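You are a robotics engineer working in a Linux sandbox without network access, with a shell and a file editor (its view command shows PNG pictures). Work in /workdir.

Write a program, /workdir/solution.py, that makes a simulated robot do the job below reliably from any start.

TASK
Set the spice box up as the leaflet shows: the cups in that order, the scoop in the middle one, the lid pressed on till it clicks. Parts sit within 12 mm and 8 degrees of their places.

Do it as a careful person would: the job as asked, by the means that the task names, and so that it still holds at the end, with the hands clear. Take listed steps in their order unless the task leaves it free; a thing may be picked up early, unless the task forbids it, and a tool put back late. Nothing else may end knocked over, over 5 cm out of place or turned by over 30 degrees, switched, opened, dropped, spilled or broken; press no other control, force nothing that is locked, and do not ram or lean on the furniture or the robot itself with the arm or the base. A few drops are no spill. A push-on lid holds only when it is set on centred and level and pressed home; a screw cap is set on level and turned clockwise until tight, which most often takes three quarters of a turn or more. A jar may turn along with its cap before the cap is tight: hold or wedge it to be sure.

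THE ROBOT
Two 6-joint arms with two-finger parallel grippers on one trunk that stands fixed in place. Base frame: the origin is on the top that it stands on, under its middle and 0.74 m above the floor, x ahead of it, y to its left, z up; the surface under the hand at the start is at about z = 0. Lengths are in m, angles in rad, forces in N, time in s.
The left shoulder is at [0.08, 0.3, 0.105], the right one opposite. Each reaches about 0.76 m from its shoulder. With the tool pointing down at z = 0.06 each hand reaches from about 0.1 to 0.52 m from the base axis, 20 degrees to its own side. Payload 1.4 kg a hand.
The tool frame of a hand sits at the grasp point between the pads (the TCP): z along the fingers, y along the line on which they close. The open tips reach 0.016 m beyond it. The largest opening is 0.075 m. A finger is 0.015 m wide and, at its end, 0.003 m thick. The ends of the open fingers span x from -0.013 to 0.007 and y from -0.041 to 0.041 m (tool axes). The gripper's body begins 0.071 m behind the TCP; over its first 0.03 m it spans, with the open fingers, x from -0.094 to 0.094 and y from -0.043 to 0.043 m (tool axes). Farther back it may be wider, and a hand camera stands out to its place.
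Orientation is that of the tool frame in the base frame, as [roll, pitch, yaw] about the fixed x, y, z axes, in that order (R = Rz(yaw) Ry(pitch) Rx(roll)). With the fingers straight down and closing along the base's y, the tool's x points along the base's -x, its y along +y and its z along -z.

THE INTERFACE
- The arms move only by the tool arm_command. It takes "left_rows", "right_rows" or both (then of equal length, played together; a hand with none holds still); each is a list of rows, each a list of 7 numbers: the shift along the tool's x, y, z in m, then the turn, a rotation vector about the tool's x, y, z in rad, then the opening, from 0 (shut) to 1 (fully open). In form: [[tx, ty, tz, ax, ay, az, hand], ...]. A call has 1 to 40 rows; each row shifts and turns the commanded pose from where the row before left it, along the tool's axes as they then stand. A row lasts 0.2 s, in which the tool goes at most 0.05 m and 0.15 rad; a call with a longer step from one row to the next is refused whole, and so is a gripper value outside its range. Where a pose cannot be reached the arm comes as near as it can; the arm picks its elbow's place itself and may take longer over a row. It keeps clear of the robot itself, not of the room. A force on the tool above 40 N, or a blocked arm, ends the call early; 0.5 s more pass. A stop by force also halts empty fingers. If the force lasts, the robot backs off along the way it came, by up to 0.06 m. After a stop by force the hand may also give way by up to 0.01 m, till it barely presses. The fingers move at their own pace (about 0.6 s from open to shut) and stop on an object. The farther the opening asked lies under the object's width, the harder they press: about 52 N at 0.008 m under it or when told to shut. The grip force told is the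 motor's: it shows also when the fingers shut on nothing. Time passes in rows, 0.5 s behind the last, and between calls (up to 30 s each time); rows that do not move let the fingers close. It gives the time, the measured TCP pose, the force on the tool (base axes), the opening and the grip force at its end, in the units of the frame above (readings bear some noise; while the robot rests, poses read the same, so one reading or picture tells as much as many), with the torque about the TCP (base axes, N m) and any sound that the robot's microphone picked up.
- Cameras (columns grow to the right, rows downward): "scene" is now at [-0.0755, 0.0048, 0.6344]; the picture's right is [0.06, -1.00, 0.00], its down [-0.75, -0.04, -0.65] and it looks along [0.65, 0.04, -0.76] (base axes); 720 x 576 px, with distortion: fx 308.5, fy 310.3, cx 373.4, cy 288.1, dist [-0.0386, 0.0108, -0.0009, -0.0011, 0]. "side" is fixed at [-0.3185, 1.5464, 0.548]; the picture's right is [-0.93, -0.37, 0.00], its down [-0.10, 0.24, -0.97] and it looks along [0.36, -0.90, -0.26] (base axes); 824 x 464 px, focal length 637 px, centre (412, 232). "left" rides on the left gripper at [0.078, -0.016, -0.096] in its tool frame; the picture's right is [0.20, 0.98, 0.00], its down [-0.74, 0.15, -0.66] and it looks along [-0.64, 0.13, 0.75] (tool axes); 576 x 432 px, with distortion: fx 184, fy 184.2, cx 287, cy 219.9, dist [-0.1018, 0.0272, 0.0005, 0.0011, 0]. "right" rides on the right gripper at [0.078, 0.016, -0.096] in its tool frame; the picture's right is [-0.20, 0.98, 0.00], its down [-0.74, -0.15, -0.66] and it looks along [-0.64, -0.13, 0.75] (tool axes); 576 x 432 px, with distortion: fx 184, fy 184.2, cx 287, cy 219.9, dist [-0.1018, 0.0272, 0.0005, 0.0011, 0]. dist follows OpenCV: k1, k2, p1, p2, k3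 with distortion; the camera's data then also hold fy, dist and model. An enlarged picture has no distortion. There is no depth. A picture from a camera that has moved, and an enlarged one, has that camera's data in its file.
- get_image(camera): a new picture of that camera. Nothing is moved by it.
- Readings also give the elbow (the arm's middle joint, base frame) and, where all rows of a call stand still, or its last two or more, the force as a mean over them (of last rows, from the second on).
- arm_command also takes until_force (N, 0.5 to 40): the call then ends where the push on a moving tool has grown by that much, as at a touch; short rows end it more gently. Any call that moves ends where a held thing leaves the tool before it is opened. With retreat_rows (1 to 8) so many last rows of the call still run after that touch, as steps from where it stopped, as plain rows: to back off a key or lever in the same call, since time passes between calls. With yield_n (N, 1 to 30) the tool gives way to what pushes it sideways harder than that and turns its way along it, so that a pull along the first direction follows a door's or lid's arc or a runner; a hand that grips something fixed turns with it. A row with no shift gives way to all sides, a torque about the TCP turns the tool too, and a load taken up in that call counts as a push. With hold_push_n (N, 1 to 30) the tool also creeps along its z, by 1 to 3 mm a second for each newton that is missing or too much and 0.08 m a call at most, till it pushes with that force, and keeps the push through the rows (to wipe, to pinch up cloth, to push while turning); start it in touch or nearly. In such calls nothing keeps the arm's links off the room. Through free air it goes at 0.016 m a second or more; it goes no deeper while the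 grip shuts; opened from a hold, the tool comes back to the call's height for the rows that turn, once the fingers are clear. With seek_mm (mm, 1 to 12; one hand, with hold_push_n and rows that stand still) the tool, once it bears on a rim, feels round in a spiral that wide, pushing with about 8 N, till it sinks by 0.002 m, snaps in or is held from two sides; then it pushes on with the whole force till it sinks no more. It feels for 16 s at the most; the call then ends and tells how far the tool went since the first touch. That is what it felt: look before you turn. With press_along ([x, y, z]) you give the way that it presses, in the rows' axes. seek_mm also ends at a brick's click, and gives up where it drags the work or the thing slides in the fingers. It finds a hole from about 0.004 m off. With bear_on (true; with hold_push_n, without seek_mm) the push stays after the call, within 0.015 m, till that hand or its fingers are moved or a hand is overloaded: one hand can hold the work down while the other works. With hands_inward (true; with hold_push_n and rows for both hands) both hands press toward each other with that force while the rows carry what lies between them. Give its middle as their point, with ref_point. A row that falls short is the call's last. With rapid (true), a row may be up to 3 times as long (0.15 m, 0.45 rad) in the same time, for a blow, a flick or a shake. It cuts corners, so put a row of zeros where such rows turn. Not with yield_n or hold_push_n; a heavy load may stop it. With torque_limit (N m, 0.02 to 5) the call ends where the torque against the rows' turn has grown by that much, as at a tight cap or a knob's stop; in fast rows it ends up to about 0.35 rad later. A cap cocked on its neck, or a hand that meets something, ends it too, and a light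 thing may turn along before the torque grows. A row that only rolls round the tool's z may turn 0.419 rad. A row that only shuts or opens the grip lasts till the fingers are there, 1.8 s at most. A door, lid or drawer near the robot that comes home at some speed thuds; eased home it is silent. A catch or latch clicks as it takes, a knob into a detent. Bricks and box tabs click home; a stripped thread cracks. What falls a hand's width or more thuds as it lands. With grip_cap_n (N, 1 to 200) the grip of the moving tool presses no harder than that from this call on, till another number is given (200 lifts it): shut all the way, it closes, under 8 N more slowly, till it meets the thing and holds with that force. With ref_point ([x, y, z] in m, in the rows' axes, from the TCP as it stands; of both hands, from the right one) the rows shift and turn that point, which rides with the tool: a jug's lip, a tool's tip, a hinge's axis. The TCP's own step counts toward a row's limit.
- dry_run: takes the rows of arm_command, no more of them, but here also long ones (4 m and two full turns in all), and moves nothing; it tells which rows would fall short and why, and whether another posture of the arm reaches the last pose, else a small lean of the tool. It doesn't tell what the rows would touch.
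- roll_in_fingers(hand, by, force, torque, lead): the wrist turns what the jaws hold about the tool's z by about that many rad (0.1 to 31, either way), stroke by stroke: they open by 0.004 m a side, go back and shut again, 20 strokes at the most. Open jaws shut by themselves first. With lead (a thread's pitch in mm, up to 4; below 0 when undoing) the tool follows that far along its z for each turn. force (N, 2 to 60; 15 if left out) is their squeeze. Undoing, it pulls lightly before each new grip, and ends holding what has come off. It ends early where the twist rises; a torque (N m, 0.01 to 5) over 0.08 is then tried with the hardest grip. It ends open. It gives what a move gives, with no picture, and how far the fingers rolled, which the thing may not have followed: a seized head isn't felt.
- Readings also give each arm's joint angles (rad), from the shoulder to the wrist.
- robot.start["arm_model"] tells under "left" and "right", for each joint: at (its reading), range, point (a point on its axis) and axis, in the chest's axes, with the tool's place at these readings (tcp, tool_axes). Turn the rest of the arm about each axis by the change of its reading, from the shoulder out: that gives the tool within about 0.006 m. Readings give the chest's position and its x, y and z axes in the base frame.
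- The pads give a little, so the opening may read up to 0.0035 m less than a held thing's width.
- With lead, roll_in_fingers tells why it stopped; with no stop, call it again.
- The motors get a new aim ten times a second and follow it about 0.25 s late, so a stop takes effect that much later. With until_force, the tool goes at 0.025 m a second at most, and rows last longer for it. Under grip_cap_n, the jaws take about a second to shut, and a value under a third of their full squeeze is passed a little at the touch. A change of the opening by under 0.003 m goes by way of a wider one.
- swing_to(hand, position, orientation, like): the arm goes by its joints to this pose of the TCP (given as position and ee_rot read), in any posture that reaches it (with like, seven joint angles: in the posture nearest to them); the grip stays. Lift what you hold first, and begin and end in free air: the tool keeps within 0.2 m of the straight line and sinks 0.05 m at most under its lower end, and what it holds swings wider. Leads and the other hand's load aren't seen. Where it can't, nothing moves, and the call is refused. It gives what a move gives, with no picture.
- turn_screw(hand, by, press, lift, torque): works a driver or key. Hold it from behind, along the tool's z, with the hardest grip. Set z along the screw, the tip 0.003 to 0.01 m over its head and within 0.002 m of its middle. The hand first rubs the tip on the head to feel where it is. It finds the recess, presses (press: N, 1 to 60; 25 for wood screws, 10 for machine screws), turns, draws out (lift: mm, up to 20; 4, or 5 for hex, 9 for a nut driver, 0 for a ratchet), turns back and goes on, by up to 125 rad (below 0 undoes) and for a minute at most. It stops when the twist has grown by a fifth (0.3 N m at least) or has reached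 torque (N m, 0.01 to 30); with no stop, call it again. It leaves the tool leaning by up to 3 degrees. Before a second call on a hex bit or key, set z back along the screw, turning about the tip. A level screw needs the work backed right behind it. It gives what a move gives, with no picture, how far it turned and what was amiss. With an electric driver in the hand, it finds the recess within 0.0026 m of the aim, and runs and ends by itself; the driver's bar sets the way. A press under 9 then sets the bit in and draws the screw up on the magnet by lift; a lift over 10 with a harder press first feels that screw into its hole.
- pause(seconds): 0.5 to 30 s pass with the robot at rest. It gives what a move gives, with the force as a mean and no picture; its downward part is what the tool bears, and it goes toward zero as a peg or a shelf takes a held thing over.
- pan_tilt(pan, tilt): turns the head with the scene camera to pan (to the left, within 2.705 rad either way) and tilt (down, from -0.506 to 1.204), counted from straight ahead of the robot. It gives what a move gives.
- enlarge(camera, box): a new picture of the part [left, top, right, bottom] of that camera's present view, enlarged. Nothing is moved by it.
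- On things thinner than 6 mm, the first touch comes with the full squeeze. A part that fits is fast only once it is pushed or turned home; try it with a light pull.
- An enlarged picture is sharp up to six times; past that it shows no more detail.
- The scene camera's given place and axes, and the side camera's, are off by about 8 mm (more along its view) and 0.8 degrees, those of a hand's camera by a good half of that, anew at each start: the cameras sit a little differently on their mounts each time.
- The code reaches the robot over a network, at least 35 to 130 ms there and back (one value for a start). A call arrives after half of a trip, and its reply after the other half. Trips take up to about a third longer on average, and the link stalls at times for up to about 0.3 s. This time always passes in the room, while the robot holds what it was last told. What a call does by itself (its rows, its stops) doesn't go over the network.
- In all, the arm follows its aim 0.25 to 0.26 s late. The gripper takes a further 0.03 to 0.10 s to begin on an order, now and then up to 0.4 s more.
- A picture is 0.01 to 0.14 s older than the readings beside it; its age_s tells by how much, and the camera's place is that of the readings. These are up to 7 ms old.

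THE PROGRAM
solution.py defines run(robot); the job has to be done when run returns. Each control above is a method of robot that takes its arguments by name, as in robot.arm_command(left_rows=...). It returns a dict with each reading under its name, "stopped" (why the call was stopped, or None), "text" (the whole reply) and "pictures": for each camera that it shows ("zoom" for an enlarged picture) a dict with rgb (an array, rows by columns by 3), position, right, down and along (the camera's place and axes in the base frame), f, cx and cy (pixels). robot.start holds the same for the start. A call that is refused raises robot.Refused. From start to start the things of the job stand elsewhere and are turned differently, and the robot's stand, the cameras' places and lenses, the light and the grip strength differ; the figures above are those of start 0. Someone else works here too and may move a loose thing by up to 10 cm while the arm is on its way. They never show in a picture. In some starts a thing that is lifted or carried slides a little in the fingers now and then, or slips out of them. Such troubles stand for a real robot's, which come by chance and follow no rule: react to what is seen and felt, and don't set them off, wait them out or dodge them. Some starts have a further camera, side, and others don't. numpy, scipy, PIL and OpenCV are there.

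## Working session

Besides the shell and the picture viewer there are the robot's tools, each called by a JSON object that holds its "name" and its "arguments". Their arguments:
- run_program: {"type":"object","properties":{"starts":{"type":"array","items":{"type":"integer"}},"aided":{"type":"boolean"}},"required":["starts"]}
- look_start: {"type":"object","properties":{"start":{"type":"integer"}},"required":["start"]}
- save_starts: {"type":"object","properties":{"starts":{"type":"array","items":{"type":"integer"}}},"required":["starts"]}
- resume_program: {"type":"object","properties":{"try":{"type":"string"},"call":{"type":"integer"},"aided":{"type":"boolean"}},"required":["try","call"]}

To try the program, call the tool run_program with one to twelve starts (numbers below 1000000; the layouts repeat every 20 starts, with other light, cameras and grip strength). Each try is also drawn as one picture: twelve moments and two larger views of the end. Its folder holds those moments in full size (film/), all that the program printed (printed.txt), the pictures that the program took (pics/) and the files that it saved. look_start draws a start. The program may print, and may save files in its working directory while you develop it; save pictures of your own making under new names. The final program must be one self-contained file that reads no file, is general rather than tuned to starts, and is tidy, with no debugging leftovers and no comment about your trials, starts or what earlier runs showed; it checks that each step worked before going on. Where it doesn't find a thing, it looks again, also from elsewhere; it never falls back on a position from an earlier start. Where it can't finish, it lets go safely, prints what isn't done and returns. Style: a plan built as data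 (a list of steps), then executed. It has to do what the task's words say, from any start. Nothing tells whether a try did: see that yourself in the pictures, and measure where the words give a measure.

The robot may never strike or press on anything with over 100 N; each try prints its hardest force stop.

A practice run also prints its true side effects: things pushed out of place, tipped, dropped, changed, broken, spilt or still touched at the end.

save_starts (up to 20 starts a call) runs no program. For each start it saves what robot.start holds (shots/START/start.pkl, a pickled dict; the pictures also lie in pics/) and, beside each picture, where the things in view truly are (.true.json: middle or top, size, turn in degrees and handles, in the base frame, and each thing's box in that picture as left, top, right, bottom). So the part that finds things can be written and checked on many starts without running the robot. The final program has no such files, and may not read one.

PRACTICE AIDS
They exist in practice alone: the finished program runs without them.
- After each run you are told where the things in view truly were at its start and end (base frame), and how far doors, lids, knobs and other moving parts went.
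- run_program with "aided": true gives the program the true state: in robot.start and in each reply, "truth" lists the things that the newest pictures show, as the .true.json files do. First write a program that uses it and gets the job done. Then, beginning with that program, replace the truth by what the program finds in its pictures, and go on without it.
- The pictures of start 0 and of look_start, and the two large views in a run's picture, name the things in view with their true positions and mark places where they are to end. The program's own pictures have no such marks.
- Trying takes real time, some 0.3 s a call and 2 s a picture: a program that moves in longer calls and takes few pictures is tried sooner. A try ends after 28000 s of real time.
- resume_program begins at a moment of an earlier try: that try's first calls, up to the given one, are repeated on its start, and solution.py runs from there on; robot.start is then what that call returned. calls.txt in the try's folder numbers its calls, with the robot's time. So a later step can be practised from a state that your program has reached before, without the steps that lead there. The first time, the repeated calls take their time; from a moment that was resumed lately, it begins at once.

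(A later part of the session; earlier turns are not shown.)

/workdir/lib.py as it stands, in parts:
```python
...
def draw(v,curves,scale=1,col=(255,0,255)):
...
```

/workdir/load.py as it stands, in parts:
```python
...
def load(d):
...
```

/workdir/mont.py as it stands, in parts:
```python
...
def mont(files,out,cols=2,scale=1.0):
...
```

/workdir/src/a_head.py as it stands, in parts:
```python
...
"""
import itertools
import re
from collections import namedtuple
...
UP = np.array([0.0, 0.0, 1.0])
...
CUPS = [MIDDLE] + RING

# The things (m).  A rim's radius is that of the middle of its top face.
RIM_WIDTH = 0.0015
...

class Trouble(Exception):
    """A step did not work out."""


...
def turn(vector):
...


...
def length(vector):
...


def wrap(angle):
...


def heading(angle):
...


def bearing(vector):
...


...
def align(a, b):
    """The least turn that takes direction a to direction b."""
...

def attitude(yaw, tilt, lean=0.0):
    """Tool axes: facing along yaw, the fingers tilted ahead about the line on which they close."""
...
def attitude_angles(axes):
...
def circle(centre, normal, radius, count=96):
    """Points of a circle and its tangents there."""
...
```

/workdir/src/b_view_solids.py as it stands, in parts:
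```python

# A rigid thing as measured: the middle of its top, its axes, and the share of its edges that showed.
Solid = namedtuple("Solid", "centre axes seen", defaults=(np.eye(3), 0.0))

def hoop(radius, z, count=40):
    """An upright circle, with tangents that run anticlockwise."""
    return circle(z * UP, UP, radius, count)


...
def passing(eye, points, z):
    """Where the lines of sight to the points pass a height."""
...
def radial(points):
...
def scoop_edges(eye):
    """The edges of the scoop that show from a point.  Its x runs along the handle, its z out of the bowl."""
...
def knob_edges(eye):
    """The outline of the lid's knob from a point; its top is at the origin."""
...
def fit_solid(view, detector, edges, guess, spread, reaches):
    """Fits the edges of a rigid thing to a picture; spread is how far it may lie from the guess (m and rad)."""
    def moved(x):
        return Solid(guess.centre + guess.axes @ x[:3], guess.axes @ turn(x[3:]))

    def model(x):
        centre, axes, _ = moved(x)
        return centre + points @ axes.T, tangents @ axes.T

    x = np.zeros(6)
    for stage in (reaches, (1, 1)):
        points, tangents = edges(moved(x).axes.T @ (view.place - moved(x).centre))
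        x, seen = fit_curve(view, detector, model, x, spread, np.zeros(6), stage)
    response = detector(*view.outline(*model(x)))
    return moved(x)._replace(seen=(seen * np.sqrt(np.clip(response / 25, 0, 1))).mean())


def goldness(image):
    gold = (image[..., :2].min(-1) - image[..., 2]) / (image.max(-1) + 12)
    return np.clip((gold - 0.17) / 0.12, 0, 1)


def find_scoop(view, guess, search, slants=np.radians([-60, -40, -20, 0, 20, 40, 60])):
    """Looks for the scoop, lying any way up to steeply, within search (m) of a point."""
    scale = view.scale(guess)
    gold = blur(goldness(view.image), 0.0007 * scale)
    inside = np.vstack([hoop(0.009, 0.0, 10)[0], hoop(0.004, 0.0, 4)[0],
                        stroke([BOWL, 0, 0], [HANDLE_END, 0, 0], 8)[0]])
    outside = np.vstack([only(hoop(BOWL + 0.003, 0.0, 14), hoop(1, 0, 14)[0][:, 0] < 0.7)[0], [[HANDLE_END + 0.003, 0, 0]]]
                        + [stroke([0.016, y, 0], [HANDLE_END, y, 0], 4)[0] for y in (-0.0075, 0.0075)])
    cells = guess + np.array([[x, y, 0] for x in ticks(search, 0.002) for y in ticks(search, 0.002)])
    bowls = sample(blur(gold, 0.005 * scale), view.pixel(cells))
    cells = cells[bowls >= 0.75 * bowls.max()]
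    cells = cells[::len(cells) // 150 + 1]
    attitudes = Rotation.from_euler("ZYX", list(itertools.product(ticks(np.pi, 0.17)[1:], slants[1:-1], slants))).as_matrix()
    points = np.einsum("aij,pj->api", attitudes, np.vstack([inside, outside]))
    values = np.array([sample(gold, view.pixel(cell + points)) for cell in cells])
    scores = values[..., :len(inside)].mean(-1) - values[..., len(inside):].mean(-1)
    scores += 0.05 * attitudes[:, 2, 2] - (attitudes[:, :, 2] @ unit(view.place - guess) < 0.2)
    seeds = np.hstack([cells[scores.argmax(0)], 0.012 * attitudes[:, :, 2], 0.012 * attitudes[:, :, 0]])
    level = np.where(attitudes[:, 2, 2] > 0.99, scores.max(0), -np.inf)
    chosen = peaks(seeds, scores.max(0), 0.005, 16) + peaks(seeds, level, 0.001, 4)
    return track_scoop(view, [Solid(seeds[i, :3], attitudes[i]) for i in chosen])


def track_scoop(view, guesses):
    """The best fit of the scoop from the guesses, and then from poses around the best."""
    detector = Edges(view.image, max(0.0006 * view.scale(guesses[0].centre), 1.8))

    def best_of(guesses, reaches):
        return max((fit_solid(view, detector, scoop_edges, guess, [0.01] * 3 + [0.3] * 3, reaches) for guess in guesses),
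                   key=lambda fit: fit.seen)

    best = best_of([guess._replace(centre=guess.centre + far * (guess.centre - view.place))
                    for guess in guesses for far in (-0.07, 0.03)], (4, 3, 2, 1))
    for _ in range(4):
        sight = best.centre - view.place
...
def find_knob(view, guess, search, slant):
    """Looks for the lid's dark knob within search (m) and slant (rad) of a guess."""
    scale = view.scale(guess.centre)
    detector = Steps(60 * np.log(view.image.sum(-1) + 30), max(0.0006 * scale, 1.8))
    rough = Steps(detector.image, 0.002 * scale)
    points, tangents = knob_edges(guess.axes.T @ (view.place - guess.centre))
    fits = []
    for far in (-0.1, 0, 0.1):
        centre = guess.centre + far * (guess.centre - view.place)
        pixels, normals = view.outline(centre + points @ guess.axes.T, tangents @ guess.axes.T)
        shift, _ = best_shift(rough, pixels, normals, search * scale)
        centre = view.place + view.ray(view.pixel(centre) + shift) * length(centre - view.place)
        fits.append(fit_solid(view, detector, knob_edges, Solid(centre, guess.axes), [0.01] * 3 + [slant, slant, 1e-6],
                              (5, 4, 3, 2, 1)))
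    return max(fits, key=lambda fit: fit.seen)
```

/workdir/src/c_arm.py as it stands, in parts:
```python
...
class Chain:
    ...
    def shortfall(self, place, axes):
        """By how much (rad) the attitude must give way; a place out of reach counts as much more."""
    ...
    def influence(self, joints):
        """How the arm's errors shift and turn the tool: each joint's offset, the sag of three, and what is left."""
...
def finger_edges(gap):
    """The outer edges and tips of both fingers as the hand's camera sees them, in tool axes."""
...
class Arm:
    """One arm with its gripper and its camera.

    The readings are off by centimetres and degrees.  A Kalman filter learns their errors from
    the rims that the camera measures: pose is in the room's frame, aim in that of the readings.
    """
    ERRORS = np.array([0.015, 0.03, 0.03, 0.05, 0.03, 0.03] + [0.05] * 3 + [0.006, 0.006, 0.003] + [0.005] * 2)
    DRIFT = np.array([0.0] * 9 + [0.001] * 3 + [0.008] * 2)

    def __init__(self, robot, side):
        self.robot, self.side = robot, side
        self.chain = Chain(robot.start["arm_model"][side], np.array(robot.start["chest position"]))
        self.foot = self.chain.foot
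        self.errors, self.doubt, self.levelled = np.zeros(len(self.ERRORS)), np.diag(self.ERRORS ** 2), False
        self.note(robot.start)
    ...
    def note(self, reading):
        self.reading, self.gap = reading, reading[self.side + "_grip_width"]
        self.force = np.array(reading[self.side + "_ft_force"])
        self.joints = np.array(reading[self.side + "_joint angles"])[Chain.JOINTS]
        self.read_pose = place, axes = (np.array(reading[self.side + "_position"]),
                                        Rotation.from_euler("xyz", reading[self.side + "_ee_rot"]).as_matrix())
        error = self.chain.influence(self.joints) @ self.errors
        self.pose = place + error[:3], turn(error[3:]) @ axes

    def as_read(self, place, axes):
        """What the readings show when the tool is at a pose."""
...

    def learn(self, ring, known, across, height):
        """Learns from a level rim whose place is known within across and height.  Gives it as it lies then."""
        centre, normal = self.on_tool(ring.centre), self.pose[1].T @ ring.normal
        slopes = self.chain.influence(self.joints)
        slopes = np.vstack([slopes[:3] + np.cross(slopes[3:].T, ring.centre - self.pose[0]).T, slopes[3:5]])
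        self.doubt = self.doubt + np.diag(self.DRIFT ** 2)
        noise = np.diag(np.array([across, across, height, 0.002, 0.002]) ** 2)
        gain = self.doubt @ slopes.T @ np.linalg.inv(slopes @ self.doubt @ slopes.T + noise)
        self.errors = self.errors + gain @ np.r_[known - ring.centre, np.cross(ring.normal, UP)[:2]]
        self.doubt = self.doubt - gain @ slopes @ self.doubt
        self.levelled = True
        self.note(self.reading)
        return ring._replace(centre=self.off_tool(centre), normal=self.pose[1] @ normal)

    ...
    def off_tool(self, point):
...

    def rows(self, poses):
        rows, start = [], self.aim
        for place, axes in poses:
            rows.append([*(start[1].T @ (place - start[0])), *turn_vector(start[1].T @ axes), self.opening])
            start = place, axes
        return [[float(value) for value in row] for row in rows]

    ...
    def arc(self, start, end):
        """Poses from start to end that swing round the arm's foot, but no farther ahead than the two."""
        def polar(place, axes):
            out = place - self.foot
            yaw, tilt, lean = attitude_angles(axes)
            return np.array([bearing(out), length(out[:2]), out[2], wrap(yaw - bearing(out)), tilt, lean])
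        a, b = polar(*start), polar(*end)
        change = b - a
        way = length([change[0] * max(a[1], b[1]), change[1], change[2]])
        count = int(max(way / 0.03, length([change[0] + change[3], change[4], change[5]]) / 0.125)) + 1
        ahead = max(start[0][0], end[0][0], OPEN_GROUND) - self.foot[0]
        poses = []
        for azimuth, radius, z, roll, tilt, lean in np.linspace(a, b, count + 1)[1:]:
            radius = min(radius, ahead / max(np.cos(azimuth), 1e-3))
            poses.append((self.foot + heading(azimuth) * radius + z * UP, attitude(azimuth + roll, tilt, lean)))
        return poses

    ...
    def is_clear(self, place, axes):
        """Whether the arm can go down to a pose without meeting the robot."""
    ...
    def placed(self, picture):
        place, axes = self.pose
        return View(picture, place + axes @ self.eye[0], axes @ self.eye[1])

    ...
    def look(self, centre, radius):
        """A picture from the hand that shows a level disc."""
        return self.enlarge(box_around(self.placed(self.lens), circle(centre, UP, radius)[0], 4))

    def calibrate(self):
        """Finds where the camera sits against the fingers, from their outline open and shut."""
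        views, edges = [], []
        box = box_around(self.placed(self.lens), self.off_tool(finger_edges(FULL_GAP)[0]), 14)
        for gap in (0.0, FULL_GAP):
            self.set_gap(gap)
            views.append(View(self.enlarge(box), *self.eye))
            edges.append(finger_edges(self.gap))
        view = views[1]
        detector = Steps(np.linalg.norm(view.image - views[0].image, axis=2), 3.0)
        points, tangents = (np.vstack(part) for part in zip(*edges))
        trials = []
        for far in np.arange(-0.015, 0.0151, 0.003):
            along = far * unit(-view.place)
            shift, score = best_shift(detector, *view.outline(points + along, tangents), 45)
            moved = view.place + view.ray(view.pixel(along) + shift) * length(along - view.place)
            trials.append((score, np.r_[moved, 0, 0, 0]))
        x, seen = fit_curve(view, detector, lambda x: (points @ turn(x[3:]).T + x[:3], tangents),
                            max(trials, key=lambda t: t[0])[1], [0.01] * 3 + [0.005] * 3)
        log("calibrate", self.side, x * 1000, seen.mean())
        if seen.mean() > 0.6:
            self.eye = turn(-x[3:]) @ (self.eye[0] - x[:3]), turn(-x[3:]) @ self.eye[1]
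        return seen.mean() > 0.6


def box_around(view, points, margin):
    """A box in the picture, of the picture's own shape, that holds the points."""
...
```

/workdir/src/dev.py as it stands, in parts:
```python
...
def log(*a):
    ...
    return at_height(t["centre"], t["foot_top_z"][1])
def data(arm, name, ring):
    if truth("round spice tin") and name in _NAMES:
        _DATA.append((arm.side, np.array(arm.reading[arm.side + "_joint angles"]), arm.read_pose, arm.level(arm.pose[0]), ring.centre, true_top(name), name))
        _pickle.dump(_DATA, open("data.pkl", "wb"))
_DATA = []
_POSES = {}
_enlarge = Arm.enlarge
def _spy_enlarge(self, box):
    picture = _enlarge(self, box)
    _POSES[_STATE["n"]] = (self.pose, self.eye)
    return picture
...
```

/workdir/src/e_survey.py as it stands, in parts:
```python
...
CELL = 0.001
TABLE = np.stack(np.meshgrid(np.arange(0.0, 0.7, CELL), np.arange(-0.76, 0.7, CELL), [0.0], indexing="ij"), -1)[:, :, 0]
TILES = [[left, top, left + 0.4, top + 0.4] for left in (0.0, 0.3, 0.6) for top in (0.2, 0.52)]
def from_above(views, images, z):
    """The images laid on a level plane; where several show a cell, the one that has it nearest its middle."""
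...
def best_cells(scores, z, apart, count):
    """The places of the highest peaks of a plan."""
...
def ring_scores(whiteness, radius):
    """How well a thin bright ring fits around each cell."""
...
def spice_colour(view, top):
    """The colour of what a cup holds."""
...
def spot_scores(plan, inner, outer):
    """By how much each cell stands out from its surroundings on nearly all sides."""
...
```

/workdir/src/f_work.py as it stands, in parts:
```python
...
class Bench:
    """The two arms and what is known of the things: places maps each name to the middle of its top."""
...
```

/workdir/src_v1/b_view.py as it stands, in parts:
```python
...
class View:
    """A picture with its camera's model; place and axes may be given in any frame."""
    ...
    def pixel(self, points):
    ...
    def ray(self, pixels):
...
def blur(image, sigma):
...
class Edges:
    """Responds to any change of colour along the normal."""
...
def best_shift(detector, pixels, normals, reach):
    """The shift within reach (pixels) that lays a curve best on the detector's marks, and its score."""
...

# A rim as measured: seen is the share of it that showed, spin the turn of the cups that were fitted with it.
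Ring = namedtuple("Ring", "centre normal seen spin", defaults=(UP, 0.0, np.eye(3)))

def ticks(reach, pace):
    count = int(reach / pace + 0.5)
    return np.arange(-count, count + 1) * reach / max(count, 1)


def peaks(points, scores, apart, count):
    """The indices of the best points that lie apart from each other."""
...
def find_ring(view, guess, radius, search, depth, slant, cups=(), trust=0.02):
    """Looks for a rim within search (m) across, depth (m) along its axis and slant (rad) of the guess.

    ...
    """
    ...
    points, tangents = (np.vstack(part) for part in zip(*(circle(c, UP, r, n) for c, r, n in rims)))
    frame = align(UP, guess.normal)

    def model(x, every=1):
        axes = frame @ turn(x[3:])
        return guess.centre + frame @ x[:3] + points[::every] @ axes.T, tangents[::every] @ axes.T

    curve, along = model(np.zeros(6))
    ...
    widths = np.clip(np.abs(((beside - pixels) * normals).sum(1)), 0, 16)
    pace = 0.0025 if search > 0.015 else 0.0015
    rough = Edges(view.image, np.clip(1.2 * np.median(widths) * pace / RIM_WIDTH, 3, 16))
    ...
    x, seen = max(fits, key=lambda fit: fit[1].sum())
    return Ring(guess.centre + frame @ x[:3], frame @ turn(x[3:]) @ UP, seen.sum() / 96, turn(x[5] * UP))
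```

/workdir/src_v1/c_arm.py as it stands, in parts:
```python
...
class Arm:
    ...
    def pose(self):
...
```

```bash
cd /workdir
python - <<'E'
s=open('/workdir/src/a_head.py').read()
a=s.index("# The things (m)."); b=s.index("class Trouble")
s=s[:a]+'''# How the spices look (red, green, blue).
COLOURS = {"turmeric": (155, 107, 31), "chilli": (120, 38, 39), "coconut": (184, 177, 172), "mustard": (30, 32, 42),
           "pink salt": (160, 108, 118), "cardamom": (84, 112, 65), "cumin": (85, 66, 50)}

# The things (m).  A rim's radius is that of the middle of its top face.
RIM_WIDTH = 0.0015
CUP_RIM, CUP_RADIUS, CUP_HEIGHT, SPICE_DEPTH = 0.02725, 0.0278, 0.042, 0.011
TIN_RIM, TIN_INSIDE, TIN_HEIGHT, TIN_FLOOR = 0.0904, 0.0895, 0.05, 0.004
BOWL, BOWL_WALL, BOWL_DEPTH, SCOOP_HEIGHT = 0.012, 0.00105, 0.0083, 0.012
HANDLE_END, HANDLE_HALF, HANDLE_THICK = 0.0318, 0.00375, 0.002
KNOB, KNOB_BEVEL, KNOB_HEAD, KNOB_NECK, KNOB_HEIGHT = 0.0159, 0.002, 0.0158, 0.0116, 0.0252
LID_RADIUS, LID_HEIGHT, LID_PROUD = 0.096, 0.037, 0.028
TRAY_FLOOR = 0.004
RING_RADIUS = 0.0587

# The hand (m, rad, N).
FULL_GAP = 0.075
FINGERTIP = np.array([0.0, 0.0, 0.016])
CARRY_HEIGHT = 0.12
OPEN_GROUND = 0.44
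RUN_UP = np.array([0.018, 0.014, 0.014, 0.03, 0.03, 0.03])
TOUCH = 12


'''+s[b:]
s=s.replace("import itertools\n","import heapq\nimport itertools\n")
s+='''

class Solid(namedtuple("Solid", "centre axes seen", defaults=(np.eye(3), 0.0))):
    """A thing's pose: the middle of its top and its axes, with the share of its edges that a picture showed."""

    @property
    def normal(self):
        return self.axes[:, 2]

    @property
    def yaw(self):
        return bearing(self.axes[:, 0])

    @property
    def slant(self):
        return float(np.arccos(min(self.axes[2, 2], 1.0)))

    def at(self, point):
        return self.centre + point @ self.axes.T

    def own(self, point):
        return (point - self.centre) @ self.axes

    def carrying(self, other):
        """A pose that is given in this one's axes, in the axes that this one is given in."""
        return Solid(self.at(other.centre), self.axes @ other.axes, other.seen)

    def relative(self, other):
        return Solid(self.own(other.centre), self.axes.T @ other.axes, other.seen)

    def upright(self):
        return self._replace(axes=turn(self.yaw * UP))
'''
open('/workdir/src/a_head.py','w').write(s)

s=open('/workdir/src/b_view.py').read()
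a=s.index("# A rim as measured"); b=s.index("def ticks(")
s=s[:a]+s[b:]
s=s.replace("    frame = align(UP, guess.normal)\n","    frame = guess.axes\n")
s=s.replace("pace = 0.0025 if search > 0.015 else 0.0015","pace = max(0.0015, search / 10)")
s=s.replace("return Ring(guess.centre + frame @ x[:3], frame @ turn(x[3:]) @ UP, seen.sum() / 96, turn(x[5] * UP))","return Solid(guess.at(x[:3]), frame @ turn(x[3:]), seen.sum() / 96)")
s=s.replace("return guess.centre + frame @ x[:3] + points[::every]","return guess.at(x[:3]) + points[::every]")
open('/workdir/src/b_view.py','w').write(s)

s=open('/workdir/src/b_view_solids.py').read()
a=s.index("# A rigid thing as measured"); b=s.index("def hoop(")
s=s[:a]+"\n"+s[b:]
s=s.replace("return Solid(guess.centre + guess.axes @ x[:3], guess.axes @ turn(x[3:]))","return guess.carrying(Solid(x[:3], turn(x[3:])))")
s=s.replace('''        centre, axes, _ = moved(x)
        return centre + points @ axes.T, tangents @ axes.T
''','''        pose = moved(x)
        return pose.at(points), tangents @ pose.axes.T
''').replace("edges(moved(x).axes.T @ (view.place - moved(x).centre))","edges(moved(x).own(view.place))").replace("knob_edges(guess.axes.T @ (view.place - guess.centre))","knob_edges(guess.own(view.place))")
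s=s.replace('''def find_scoop(view, guess, search, slants=np.radians([-60, -40, -20, 0, 20, 40, 60])):
    """Looks for the scoop, lying any way up to steeply, within search (m) of a point."""
    scale = view.scale(guess)
''','''def scoop_seeds(view, guess, search):
    """Poses in which the scoop would cover what is golden within search (m) of a point."""
    scale, slants = view.scale(guess), np.radians([-60, -40, -20, 0, 20, 40, 60])
''').replace('''    return track_scoop(view, [Solid(seeds[i, :3], attitudes[i]) for i in chosen])


def track_scoop(view, guesses):
    """The best fit of the scoop from the guesses, and then from poses around the best."""
    detector = Edges(view.image, max(0.0006 * view.scale(guesses[0].centre), 1.8))

    def best_of(guesses, reaches):
        return max((fit_solid(view, detector, scoop_edges, guess, [0.01] * 3 + [0.3] * 3, reaches) for guess in guesses),
                   key=lambda fit: fit.seen)

    best = best_of([guess._replace(centre=guess.centre + far * (guess.centre - view.place))
                    for guess in guesses for far in (-0.07, 0.03)], (4, 3, 2, 1))
''','''    return [Solid(seeds[i, :3], attitudes[i]) for i in chosen]


def find_scoop(view, guess, search, slant):
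    """Looks for the scoop within search (m) and slant (rad) of a guess."""
    scale = view.scale(guess.centre)
    detector = Edges(view.image, max(0.0006 * scale, 1.8))

    def best_of(starts, reaches):
        fits = [fit_solid(view, detector, scoop_edges, start, [0.01] * 3 + [0.3] * 3, reaches) for start in starts]
        return max((fit if fit.normal @ guess.normal > np.cos(slant + 0.1) and fit.normal @ (view.place - fit.centre) > 0
                    else fit._replace(seen=0.0) for fit in fits), key=lambda fit: fit.seen)

    points, tangents = scoop_edges(guess.own(view.place))
    outline = view.outline(guess.at(points), tangents @ guess.axes.T)
    starts = [slid(view, guess, best_shift(Edges(view.image, 0.002 * scale), *outline, search * scale)[0])]
    starts += scoop_seeds(view, guess.centre, search) if slant > 0.5 else [guess]
    best = best_of([start._replace(centre=start.centre + far * (start.centre - view.place))
                    for start in starts for far in (-0.07, 0.0, 0.05)], (4, 3, 2, 1))
''')
s=s.replace('''def goldness(''','''def slid(view, pose, shift):
    """A pose moved across the line of sight by so many pixels."""
    return pose._replace(centre=view.place + view.ray(view.pixel(pose.centre) + shift) * length(pose.centre - view.place))


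def goldness(''')
a=s.index("    for far in (-0.1, 0, 0.1):")
s=s[:a]+'''    for far in (-0.1, 0, 0.1):
        start = guess._replace(centre=guess.centre + far * (guess.centre - view.place))
        shift, _ = best_shift(rough, *view.outline(start.at(points), tangents @ guess.axes.T), search * scale)
        fits.append(fit_solid(view, detector, knob_edges, slid(view, start, shift), [0.01] * 3 + [slant, slant, 1e-6],
                              (5, 4, 3, 2, 1)))
    return max(fits, key=lambda fit: fit.seen)


def find_cup(view, guess, search, slant):
    return find_ring(view, guess, CUP_RIM, search, 0.7 * search, slant)
'''
open('/workdir/src/b_view_solids.py','w').write(s)

s=open('/workdir/src/c_arm.py').read()
s=s.replace("[0.006, 0.006, 0.003] + [0.005] * 2","[0.01, 0.01, 0.003] + [0.005] * 2")
a=s.index("    def learn("); b=s.index("    def rows(")
s=s[:a]+'''    def learn(self, found, known):
        """Learns from a level thing that was just measured, and whose place is known.  Gives it as it lies then."""
        seen, miss = self.tool.relative(found), known - found.centre
        slopes = self.chain.influence(self.joints)
        slopes = np.vstack([slopes[:3] + np.cross(slopes[3:].T, found.centre - self.tool.centre).T, slopes[3:5]])
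        self.doubt = self.doubt + np.diag(self.DRIFT ** 2)
        across = max(0.004, 0.3 * length(miss[:2]))
        noise = np.diag(np.array([across, across, 0.002, 0.002, 0.002]) ** 2)
        gain = self.doubt @ slopes.T @ np.linalg.inv(slopes @ self.doubt @ slopes.T + noise)
        self.errors = self.errors + gain @ np.r_[miss, np.cross(found.normal, UP)[:2]]
        self.doubt = self.doubt - gain @ slopes @ self.doubt
        self.levelled = True
        self.note(self.reading)
        return self.tool.carrying(seen)

'''+s[b:]
s=s.replace("self.pose = place + error[:3], turn(error[3:]) @ axes","self.tool = Solid(place + error[:3], turn(error[3:]) @ axes)")
s=s.replace("        place, axes = self.pose\n        return View(picture, place + axes @ self.eye[0], axes @ self.eye[1])","        return View(picture, self.tool.at(self.eye[0]), self.tool.axes @ self.eye[1])")
s=s.replace("self.off_tool(finger_edges(FULL_GAP)[0])","self.tool.at(finger_edges(FULL_GAP)[0])").replace("pose is in the room's frame","tool is its pose in the room's frame")
s=s.replace("ahead = max(start[0][0], end[0][0], OPEN_GROUND) - self.foot[0]","ahead = max(start[0][0], end[0][0], self.foot[0] + 0.27) - self.foot[0]")
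s=s.replace('''        """A picture from the hand that shows a level disc."""
        return self.enlarge(box_around(self.placed(self.lens), circle(centre, UP, radius)[0], 4))
''','''        """A picture from the hand that shows a level disc."""
        return self.placed(self.enlarge(box_around(self.placed(self.lens), circle(centre, UP, radius)[0], 4)))
''')
s=s.replace('''        self.reading, self.gap = reading, reading[self.side + "_grip_width"]
''','''        self.reading, self.gap = reading, reading[self.side + "_grip_width"]
''')
open('/workdir/src/c_arm.py','w').write(s)
s=open('/workdir/src/dev.py').read()
s=s.replace("(self.pose, self.eye)","(self.tool[:2], self.eye)")
a=s.index("def data("); b=s.index("_POSES = {}")
s=s[:a]+s[b:]
open('/workdir/src/dev.py','w').write(s)
E
cat > src/d_plan.py <<'E'

# ---------------------------------------------------------------- choosing grips

# A way to hold a thing: the point of it that comes between the pads, and how far under that the fingertips go; the
# way that the hand faces, from the thing's x (None if it is round); where along the fingertips it is held; its width.
Grip = namedtuple("Grip", "cost point depth facing slide width opening")
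# A kind of thing: how to measure it, the share of its edges that must show, its size, and the ways to hold it.
Kind = namedtuple("Kind", "find least radius height squeeze grips")
# An upright cylinder that the hand must keep off; with a bore it is a wall.
Obstacle = namedtuple("Obstacle", "top radius bore", defaults=(0.0,))
# How a hand stands to take or leave a thing.
Stance = namedtuple("Stance", "cost arm grip tilt yaw")

CUP = Kind(find_cup, 0.5, CUP_RADIUS, CUP_HEIGHT, 25,
           [Grip(cost, (0, 0, 0), 0.012, None, slide, 0.055, 0.072) for cost, slide in ((0, 0), (0.4, -0.004), (0.4, 0.004))])
HANDLE_GRIPS = [Grip(0, (0.02, 0, 0), 0.006, facing, 0, 0.0075, 0.016) for facing in (np.pi, 0)]
BOWL_GRIPS = [Grip(1, (0, 0, 0), 0.006, facing, 0, 0.024, 0.033) for facing in (np.pi, 0)]
LENGTH_GRIPS = [Grip(1, (0.01, 0, 0), 0.006, facing, 0, 0.044, 0.054) for facing in (np.pi / 2, -np.pi / 2)]
SCOOP = Kind(find_scoop, 0.5, HANDLE_END, SCOOP_HEIGHT, 15, HANDLE_GRIPS + BOWL_GRIPS + LENGTH_GRIPS)
LID = Kind(find_knob, 0.5, KNOB, LID_HEIGHT, 50, [Grip(0, (0, 0, 0), 0.017, None, 0, 0.032, 0.055)])
KINDS = dict(dict.fromkeys(CUPS, CUP), scoop=SCOOP, lid=LID)

TILTS = sorted(np.radians([-15, -8, 0, 8, 14, 20, 25, 30, 35, 40]), key=lambda tilt: abs(tilt - 0.33))
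YAWS = np.radians(np.arange(-180, 180, 10))
HAND_BODY = np.array([[x, y, z] for x, z in ((0.094, -0.078), (0.06, -0.09), (0.007, -0.071), (-0.094, -0.071))
                      for y in np.linspace(-0.042, 0.042, 5)])
WORST = 14


def finger_points(gap):
    points = [[x, gap / 2 + max(0.003, 0.0014 + 0.16 * up, 0.4 * up - 0.006), FINGERTIP[2] - up]
              for up in (0, 0.003, 0.006, 0.009, 0.012, 0.016, 0.02, 0.026, 0.035, 0.05)
              for x in np.linspace(-0.007 - up, 0.007, 7)]
    return np.vstack([points, np.multiply(points, [1, -1, 1])])


def clearance(points, obstacles):
    """The least distance of any of the points from the obstacles."""
    least = 1.0
    for top, radius, bore in obstacles:
        out = radial(points - top)
        least = min(least, np.maximum(np.maximum(out - radius, bore - out), points[:, 2] - top[2]).min())
    return least


def grip_tip(grip):
    return FINGERTIP + [grip.slide, 0, 0]


def grip_point(pose, grip):
    return pose.at(np.array(grip.point)) - grip.depth * UP


class Site:
    """A thing's pose at which a hand is to take or leave it with one grip."""

    def __init__(self, pose, grip, gap, obstacles, arms):
        self.point, self.grip, self.fingers = grip_point(pose, grip), grip, finger_points(gap)
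        self.yaws = YAWS if grip.facing is None else [pose.yaw + grip.facing]
        self.obstacles = [obstacle for obstacle in obstacles if radial(obstacle.top - self.point) < obstacle.radius + 0.15]
        self.arms = [arm for arm in arms if radial(self.point - arm.foot) < 0.63]
        self.queues = {}

    def twist(self, arm, place, axes):
        """What it costs that the wrist is rolled."""
        roll = abs(wrap(attitude_angles(axes)[0] - bearing(self.point - arm.foot)))
        return 0.3 * roll ** 2 + (max(roll - 1.8, 0) / 0.08) ** 2

    def crowding(self, arm, place, axes):
        """What it costs that fingers and hand come near other things, or near the arm's own foot."""
        body = place + HAND_BODY @ axes.T
        room = min(clearance(body, self.obstacles), body[:, 2].min() - 0.004)
        own = radial(np.vstack([body, place]) - arm.foot).min()
        return ((max(0.004 - clearance(place + self.fingers @ axes.T, self.obstacles), 0) / 0.002) ** 2
                + (max(0.022 - room, 0) / 0.006) ** 2 + (max(0.09 - own, 0) / 0.03) ** 2)

    def strain(self, arm, place, axes):
        """What it costs that the arm comes near the end of its reach."""
        out = heading(bearing(place - arm.foot))
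        place, axes = arm.as_read(place + 0.008 * out, turn(0.05 * np.cross(UP, out)) @ axes)
        return sum((arm.chain.shortfall(place + rise * UP, axes) / allowed) ** 2 for rise, allowed in ((0, 0.02), (0.065, 0.04)))

    def blocking(self, arm, place, axes):
        near = min(radial(self.point - arm.foot), radial(self.point)) < 0.19
        return np.inf if near and not arm.is_clear(place - 0.004 * heading(bearing(place - arm.foot)), axes) else 0.0

    def stance(self, arm, tilt, limit):
        """The least costly way for an arm to stand here with this tilt, if it costs less than limit."""
        costs = self.twist, self.crowding, self.strain, self.blocking
        queue = self.queues.setdefault((arm, tilt), [(0.0, 0, yaw) for yaw in self.yaws])
        while arm in self.arms and queue[0][0] < limit:
            cost, stage, yaw = queue[0]
            if stage == len(costs):
                return Stance(cost, arm, self.grip, tilt, yaw)
            axes = attitude(yaw, tilt)
            cost += costs[stage](arm, self.point - axes @ grip_tip(self.grip), axes)
            heapq.heapreplace(queue, (cost, stage + 1, yaw))
        return None


def best_carry(sources, targets, limit=WORST):
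    """The best stance in which to take a thing, with the cost of the whole carry.

    Sources and targets map grips to sites.  Arm and tilt stay the same, so that the thing stays upright.
    """
    best = None
    for tilt, grip in itertools.product(TILTS, [grip for grip in sources if grip in targets]):
        cost = grip.cost + ((tilt - 0.3) / 0.35) ** 2 + (max(tilt - 0.45, 0) / 0.11) ** 2
        for arm in sources[grip].arms:
            end = targets[grip].stance(arm, tilt, limit - cost)
            start = end and sources[grip].stance(arm, tilt, limit - cost - end.cost)
            if start:
                limit = cost + start.cost + end.cost
                best = start._replace(cost=limit)
    return best
E
cat >> src/e_survey.py <<'E'


def colour_code(colour):
    red, green, blue = np.log(np.add(colour, 4.0))
    return np.array([red - green, blue - green, 0.35 * green])


class Survey:
    """One look over the table with the head's camera."""

    def __init__(self, robot):
        self.robot = robot
        self.whole = View(robot.get_image(camera="scene")["pictures"]["scene"])
        self.tiles = [self.enlarge([int(value) for value in np.tile(self.whole.size, 2) * tile]) for tile in TILES]
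        self.whiteness = self.plan(lambda image: image.min(2), TIN_HEIGHT - 0.004)

    def enlarge(self, box):
        return View(self.robot.enlarge(camera="scene", box=box)["pictures"]["zoom"])

    def zoom(self, centre, radius):
        return self.enlarge(box_around(self.whole, circle(centre, UP, radius)[0], 4))

    def tile(self, point):
        return max(self.tiles, key=lambda view: np.minimum(view.pixel(point), view.size - view.pixel(point)).min())

    def plan(self, measure, z):
        return from_above(self.tiles, [measure(view.image) for view in self.tiles], z)

    def rim(self, point, radius, sure):
        """The rim at a point, from a closer look if there is a doubt."""
        found = find_ring(self.tile(point), Solid(point), radius, 0.003, 0.0, 0.01, trust=0.003)
        if 0.45 < found.seen < sure:
            found = find_ring(self.zoom(point, radius + 0.02), Solid(point), radius, 0.003, 0.0, 0.01, trust=0.003)
        return self.lowered(found, point[2]).upright()

    def lowered(self, found, z):
        """A pose moved along the line of sight to the height that it is known to have."""
        return found._replace(centre=passing(self.whole.place, found.centre[None], z)[0])

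    def tin(self):
        for point in best_cells(ring_scores(self.whiteness, TIN_RIM), TIN_HEIGHT, 0.03, 3):
            found = self.rim(point, TIN_RIM, 0.8)
            if found.seen > 0.55:
                return {"tin": found}
        return {}

    def cups(self, names):
        """The cups that show, told apart by their colours."""
        points = best_cells(ring_scores(self.whiteness, CUP_RIM), CUP_HEIGHT + TRAY_FLOOR / 2, 0.045, len(names) + 3)
        rims = [rim for rim in (self.rim(point, CUP_RIM, 0.9) for point in points) if rim.seen > 0.62]
        costs = np.array([[length(colour_code(spice_colour(self.whole, rim.centre)) - colour_code(COLOURS[name]))
                           + 0.6 * (1 - rim.seen) for rim in rims] + [0.5] * len(names) for name in names])
        log("  survey cups", [round(r.seen, 2) for r in rims], np.array([costs[i, j] for i, j in zip(*linear_sum_assignment(costs))]))
        return {names[i]: rims[j] for i, j in zip(*linear_sum_assignment(costs)) if j < len(rims)}

    def lid(self):
        z = TRAY_FLOOR + LID_HEIGHT
        darkness = self.plan(lambda image: -np.log(image.max(2) + 10), z - 0.011)
        fits = [find_knob(self.tile(point), Solid(point), 0.025, 0.02)
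                for point in best_cells(spot_scores(darkness, 0.006, 0.04), z, 0.04, 14)]
        for fit in sorted(fits, key=lambda fit: -fit.seen)[:3]:
            found = find_knob(self.zoom(fit.centre, 0.05), self.lowered(fit, z), 0.01, 0.05)
            log("  survey lid", fit.seen, found.seen, found.centre)
            if found.seen > 0.68 and abs(found.centre[2] - z) < 0.07:
                return {"lid": self.lowered(found, z).upright()}
        return {}

    def scoop(self, cups):
        z = SCOOP_HEIGHT + TRAY_FLOOR / 2
        scores = spot_scores(self.plan(goldness, z), 0.005, 0.03)
        points = [point for point in best_cells(scores * (scores > 0.3), z, 0.04, 8)
                  if all(radial(passing(self.whole.place, point[None], cup[2]) - cup)[0] > CUP_RADIUS for cup in cups)]
        for point in points[:4]:
            found = find_scoop(self.zoom(point, 0.05), Solid(point), 0.02, 1.3)
            log("  survey scoop", found.seen, found.centre)
            if found.seen > 0.58:
                return {"scoop": self.lowered(found, z)}
        return {}

    def bare_spots(self):
        """Places with nothing but the table top around them."""
        plan = self.plan(lambda image: np.log(image + 10), 0.0)
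        lightness, hues = plan.mean(2), blur(plan - plan.mean(2, keepdims=True), 3)
        inside = (np.abs(TABLE[..., 0] - 0.27) < 0.2) & (np.abs(TABLE[..., 1]) < 0.5)
        edges = np.abs(blur(lightness, 1.5) - blur(lightness, 4)) > 0.035
        odd = np.linalg.norm(hues - np.median(hues[:250][inside[:250]], 0), axis=2) > 0.12
        room = cv2.distanceTransform(np.uint8(~edges & ~odd), cv2.DIST_L2, 5) * CELL * inside
        points, room = TABLE[::10, ::10].reshape(-1, 3), room[::10, ::10].ravel()
        return [points[i] for i in peaks(points, np.where(room > 0.045, room, -np.inf), 0.045, 40)]
E
cat > t15.py <<'E'
from lib import *
ims=[]
for s in (0,4,8,10):
    L,p=load(f'runs/007_start{s}'); S=Survey.__new__(Survey); S.whole=View(p[13]); S.tiles=[View(p[k]) for k in range(14,20)]
    sp=S.bare_spots(); print(len(sp))
    ims.append(draw(S.whole,[circle(q,UP,0.012,30)[0] for q in sp]))
mont(ims,'pics/spots.png',2,1)
E
python t15.py
```

```text
18
26
26
27
```

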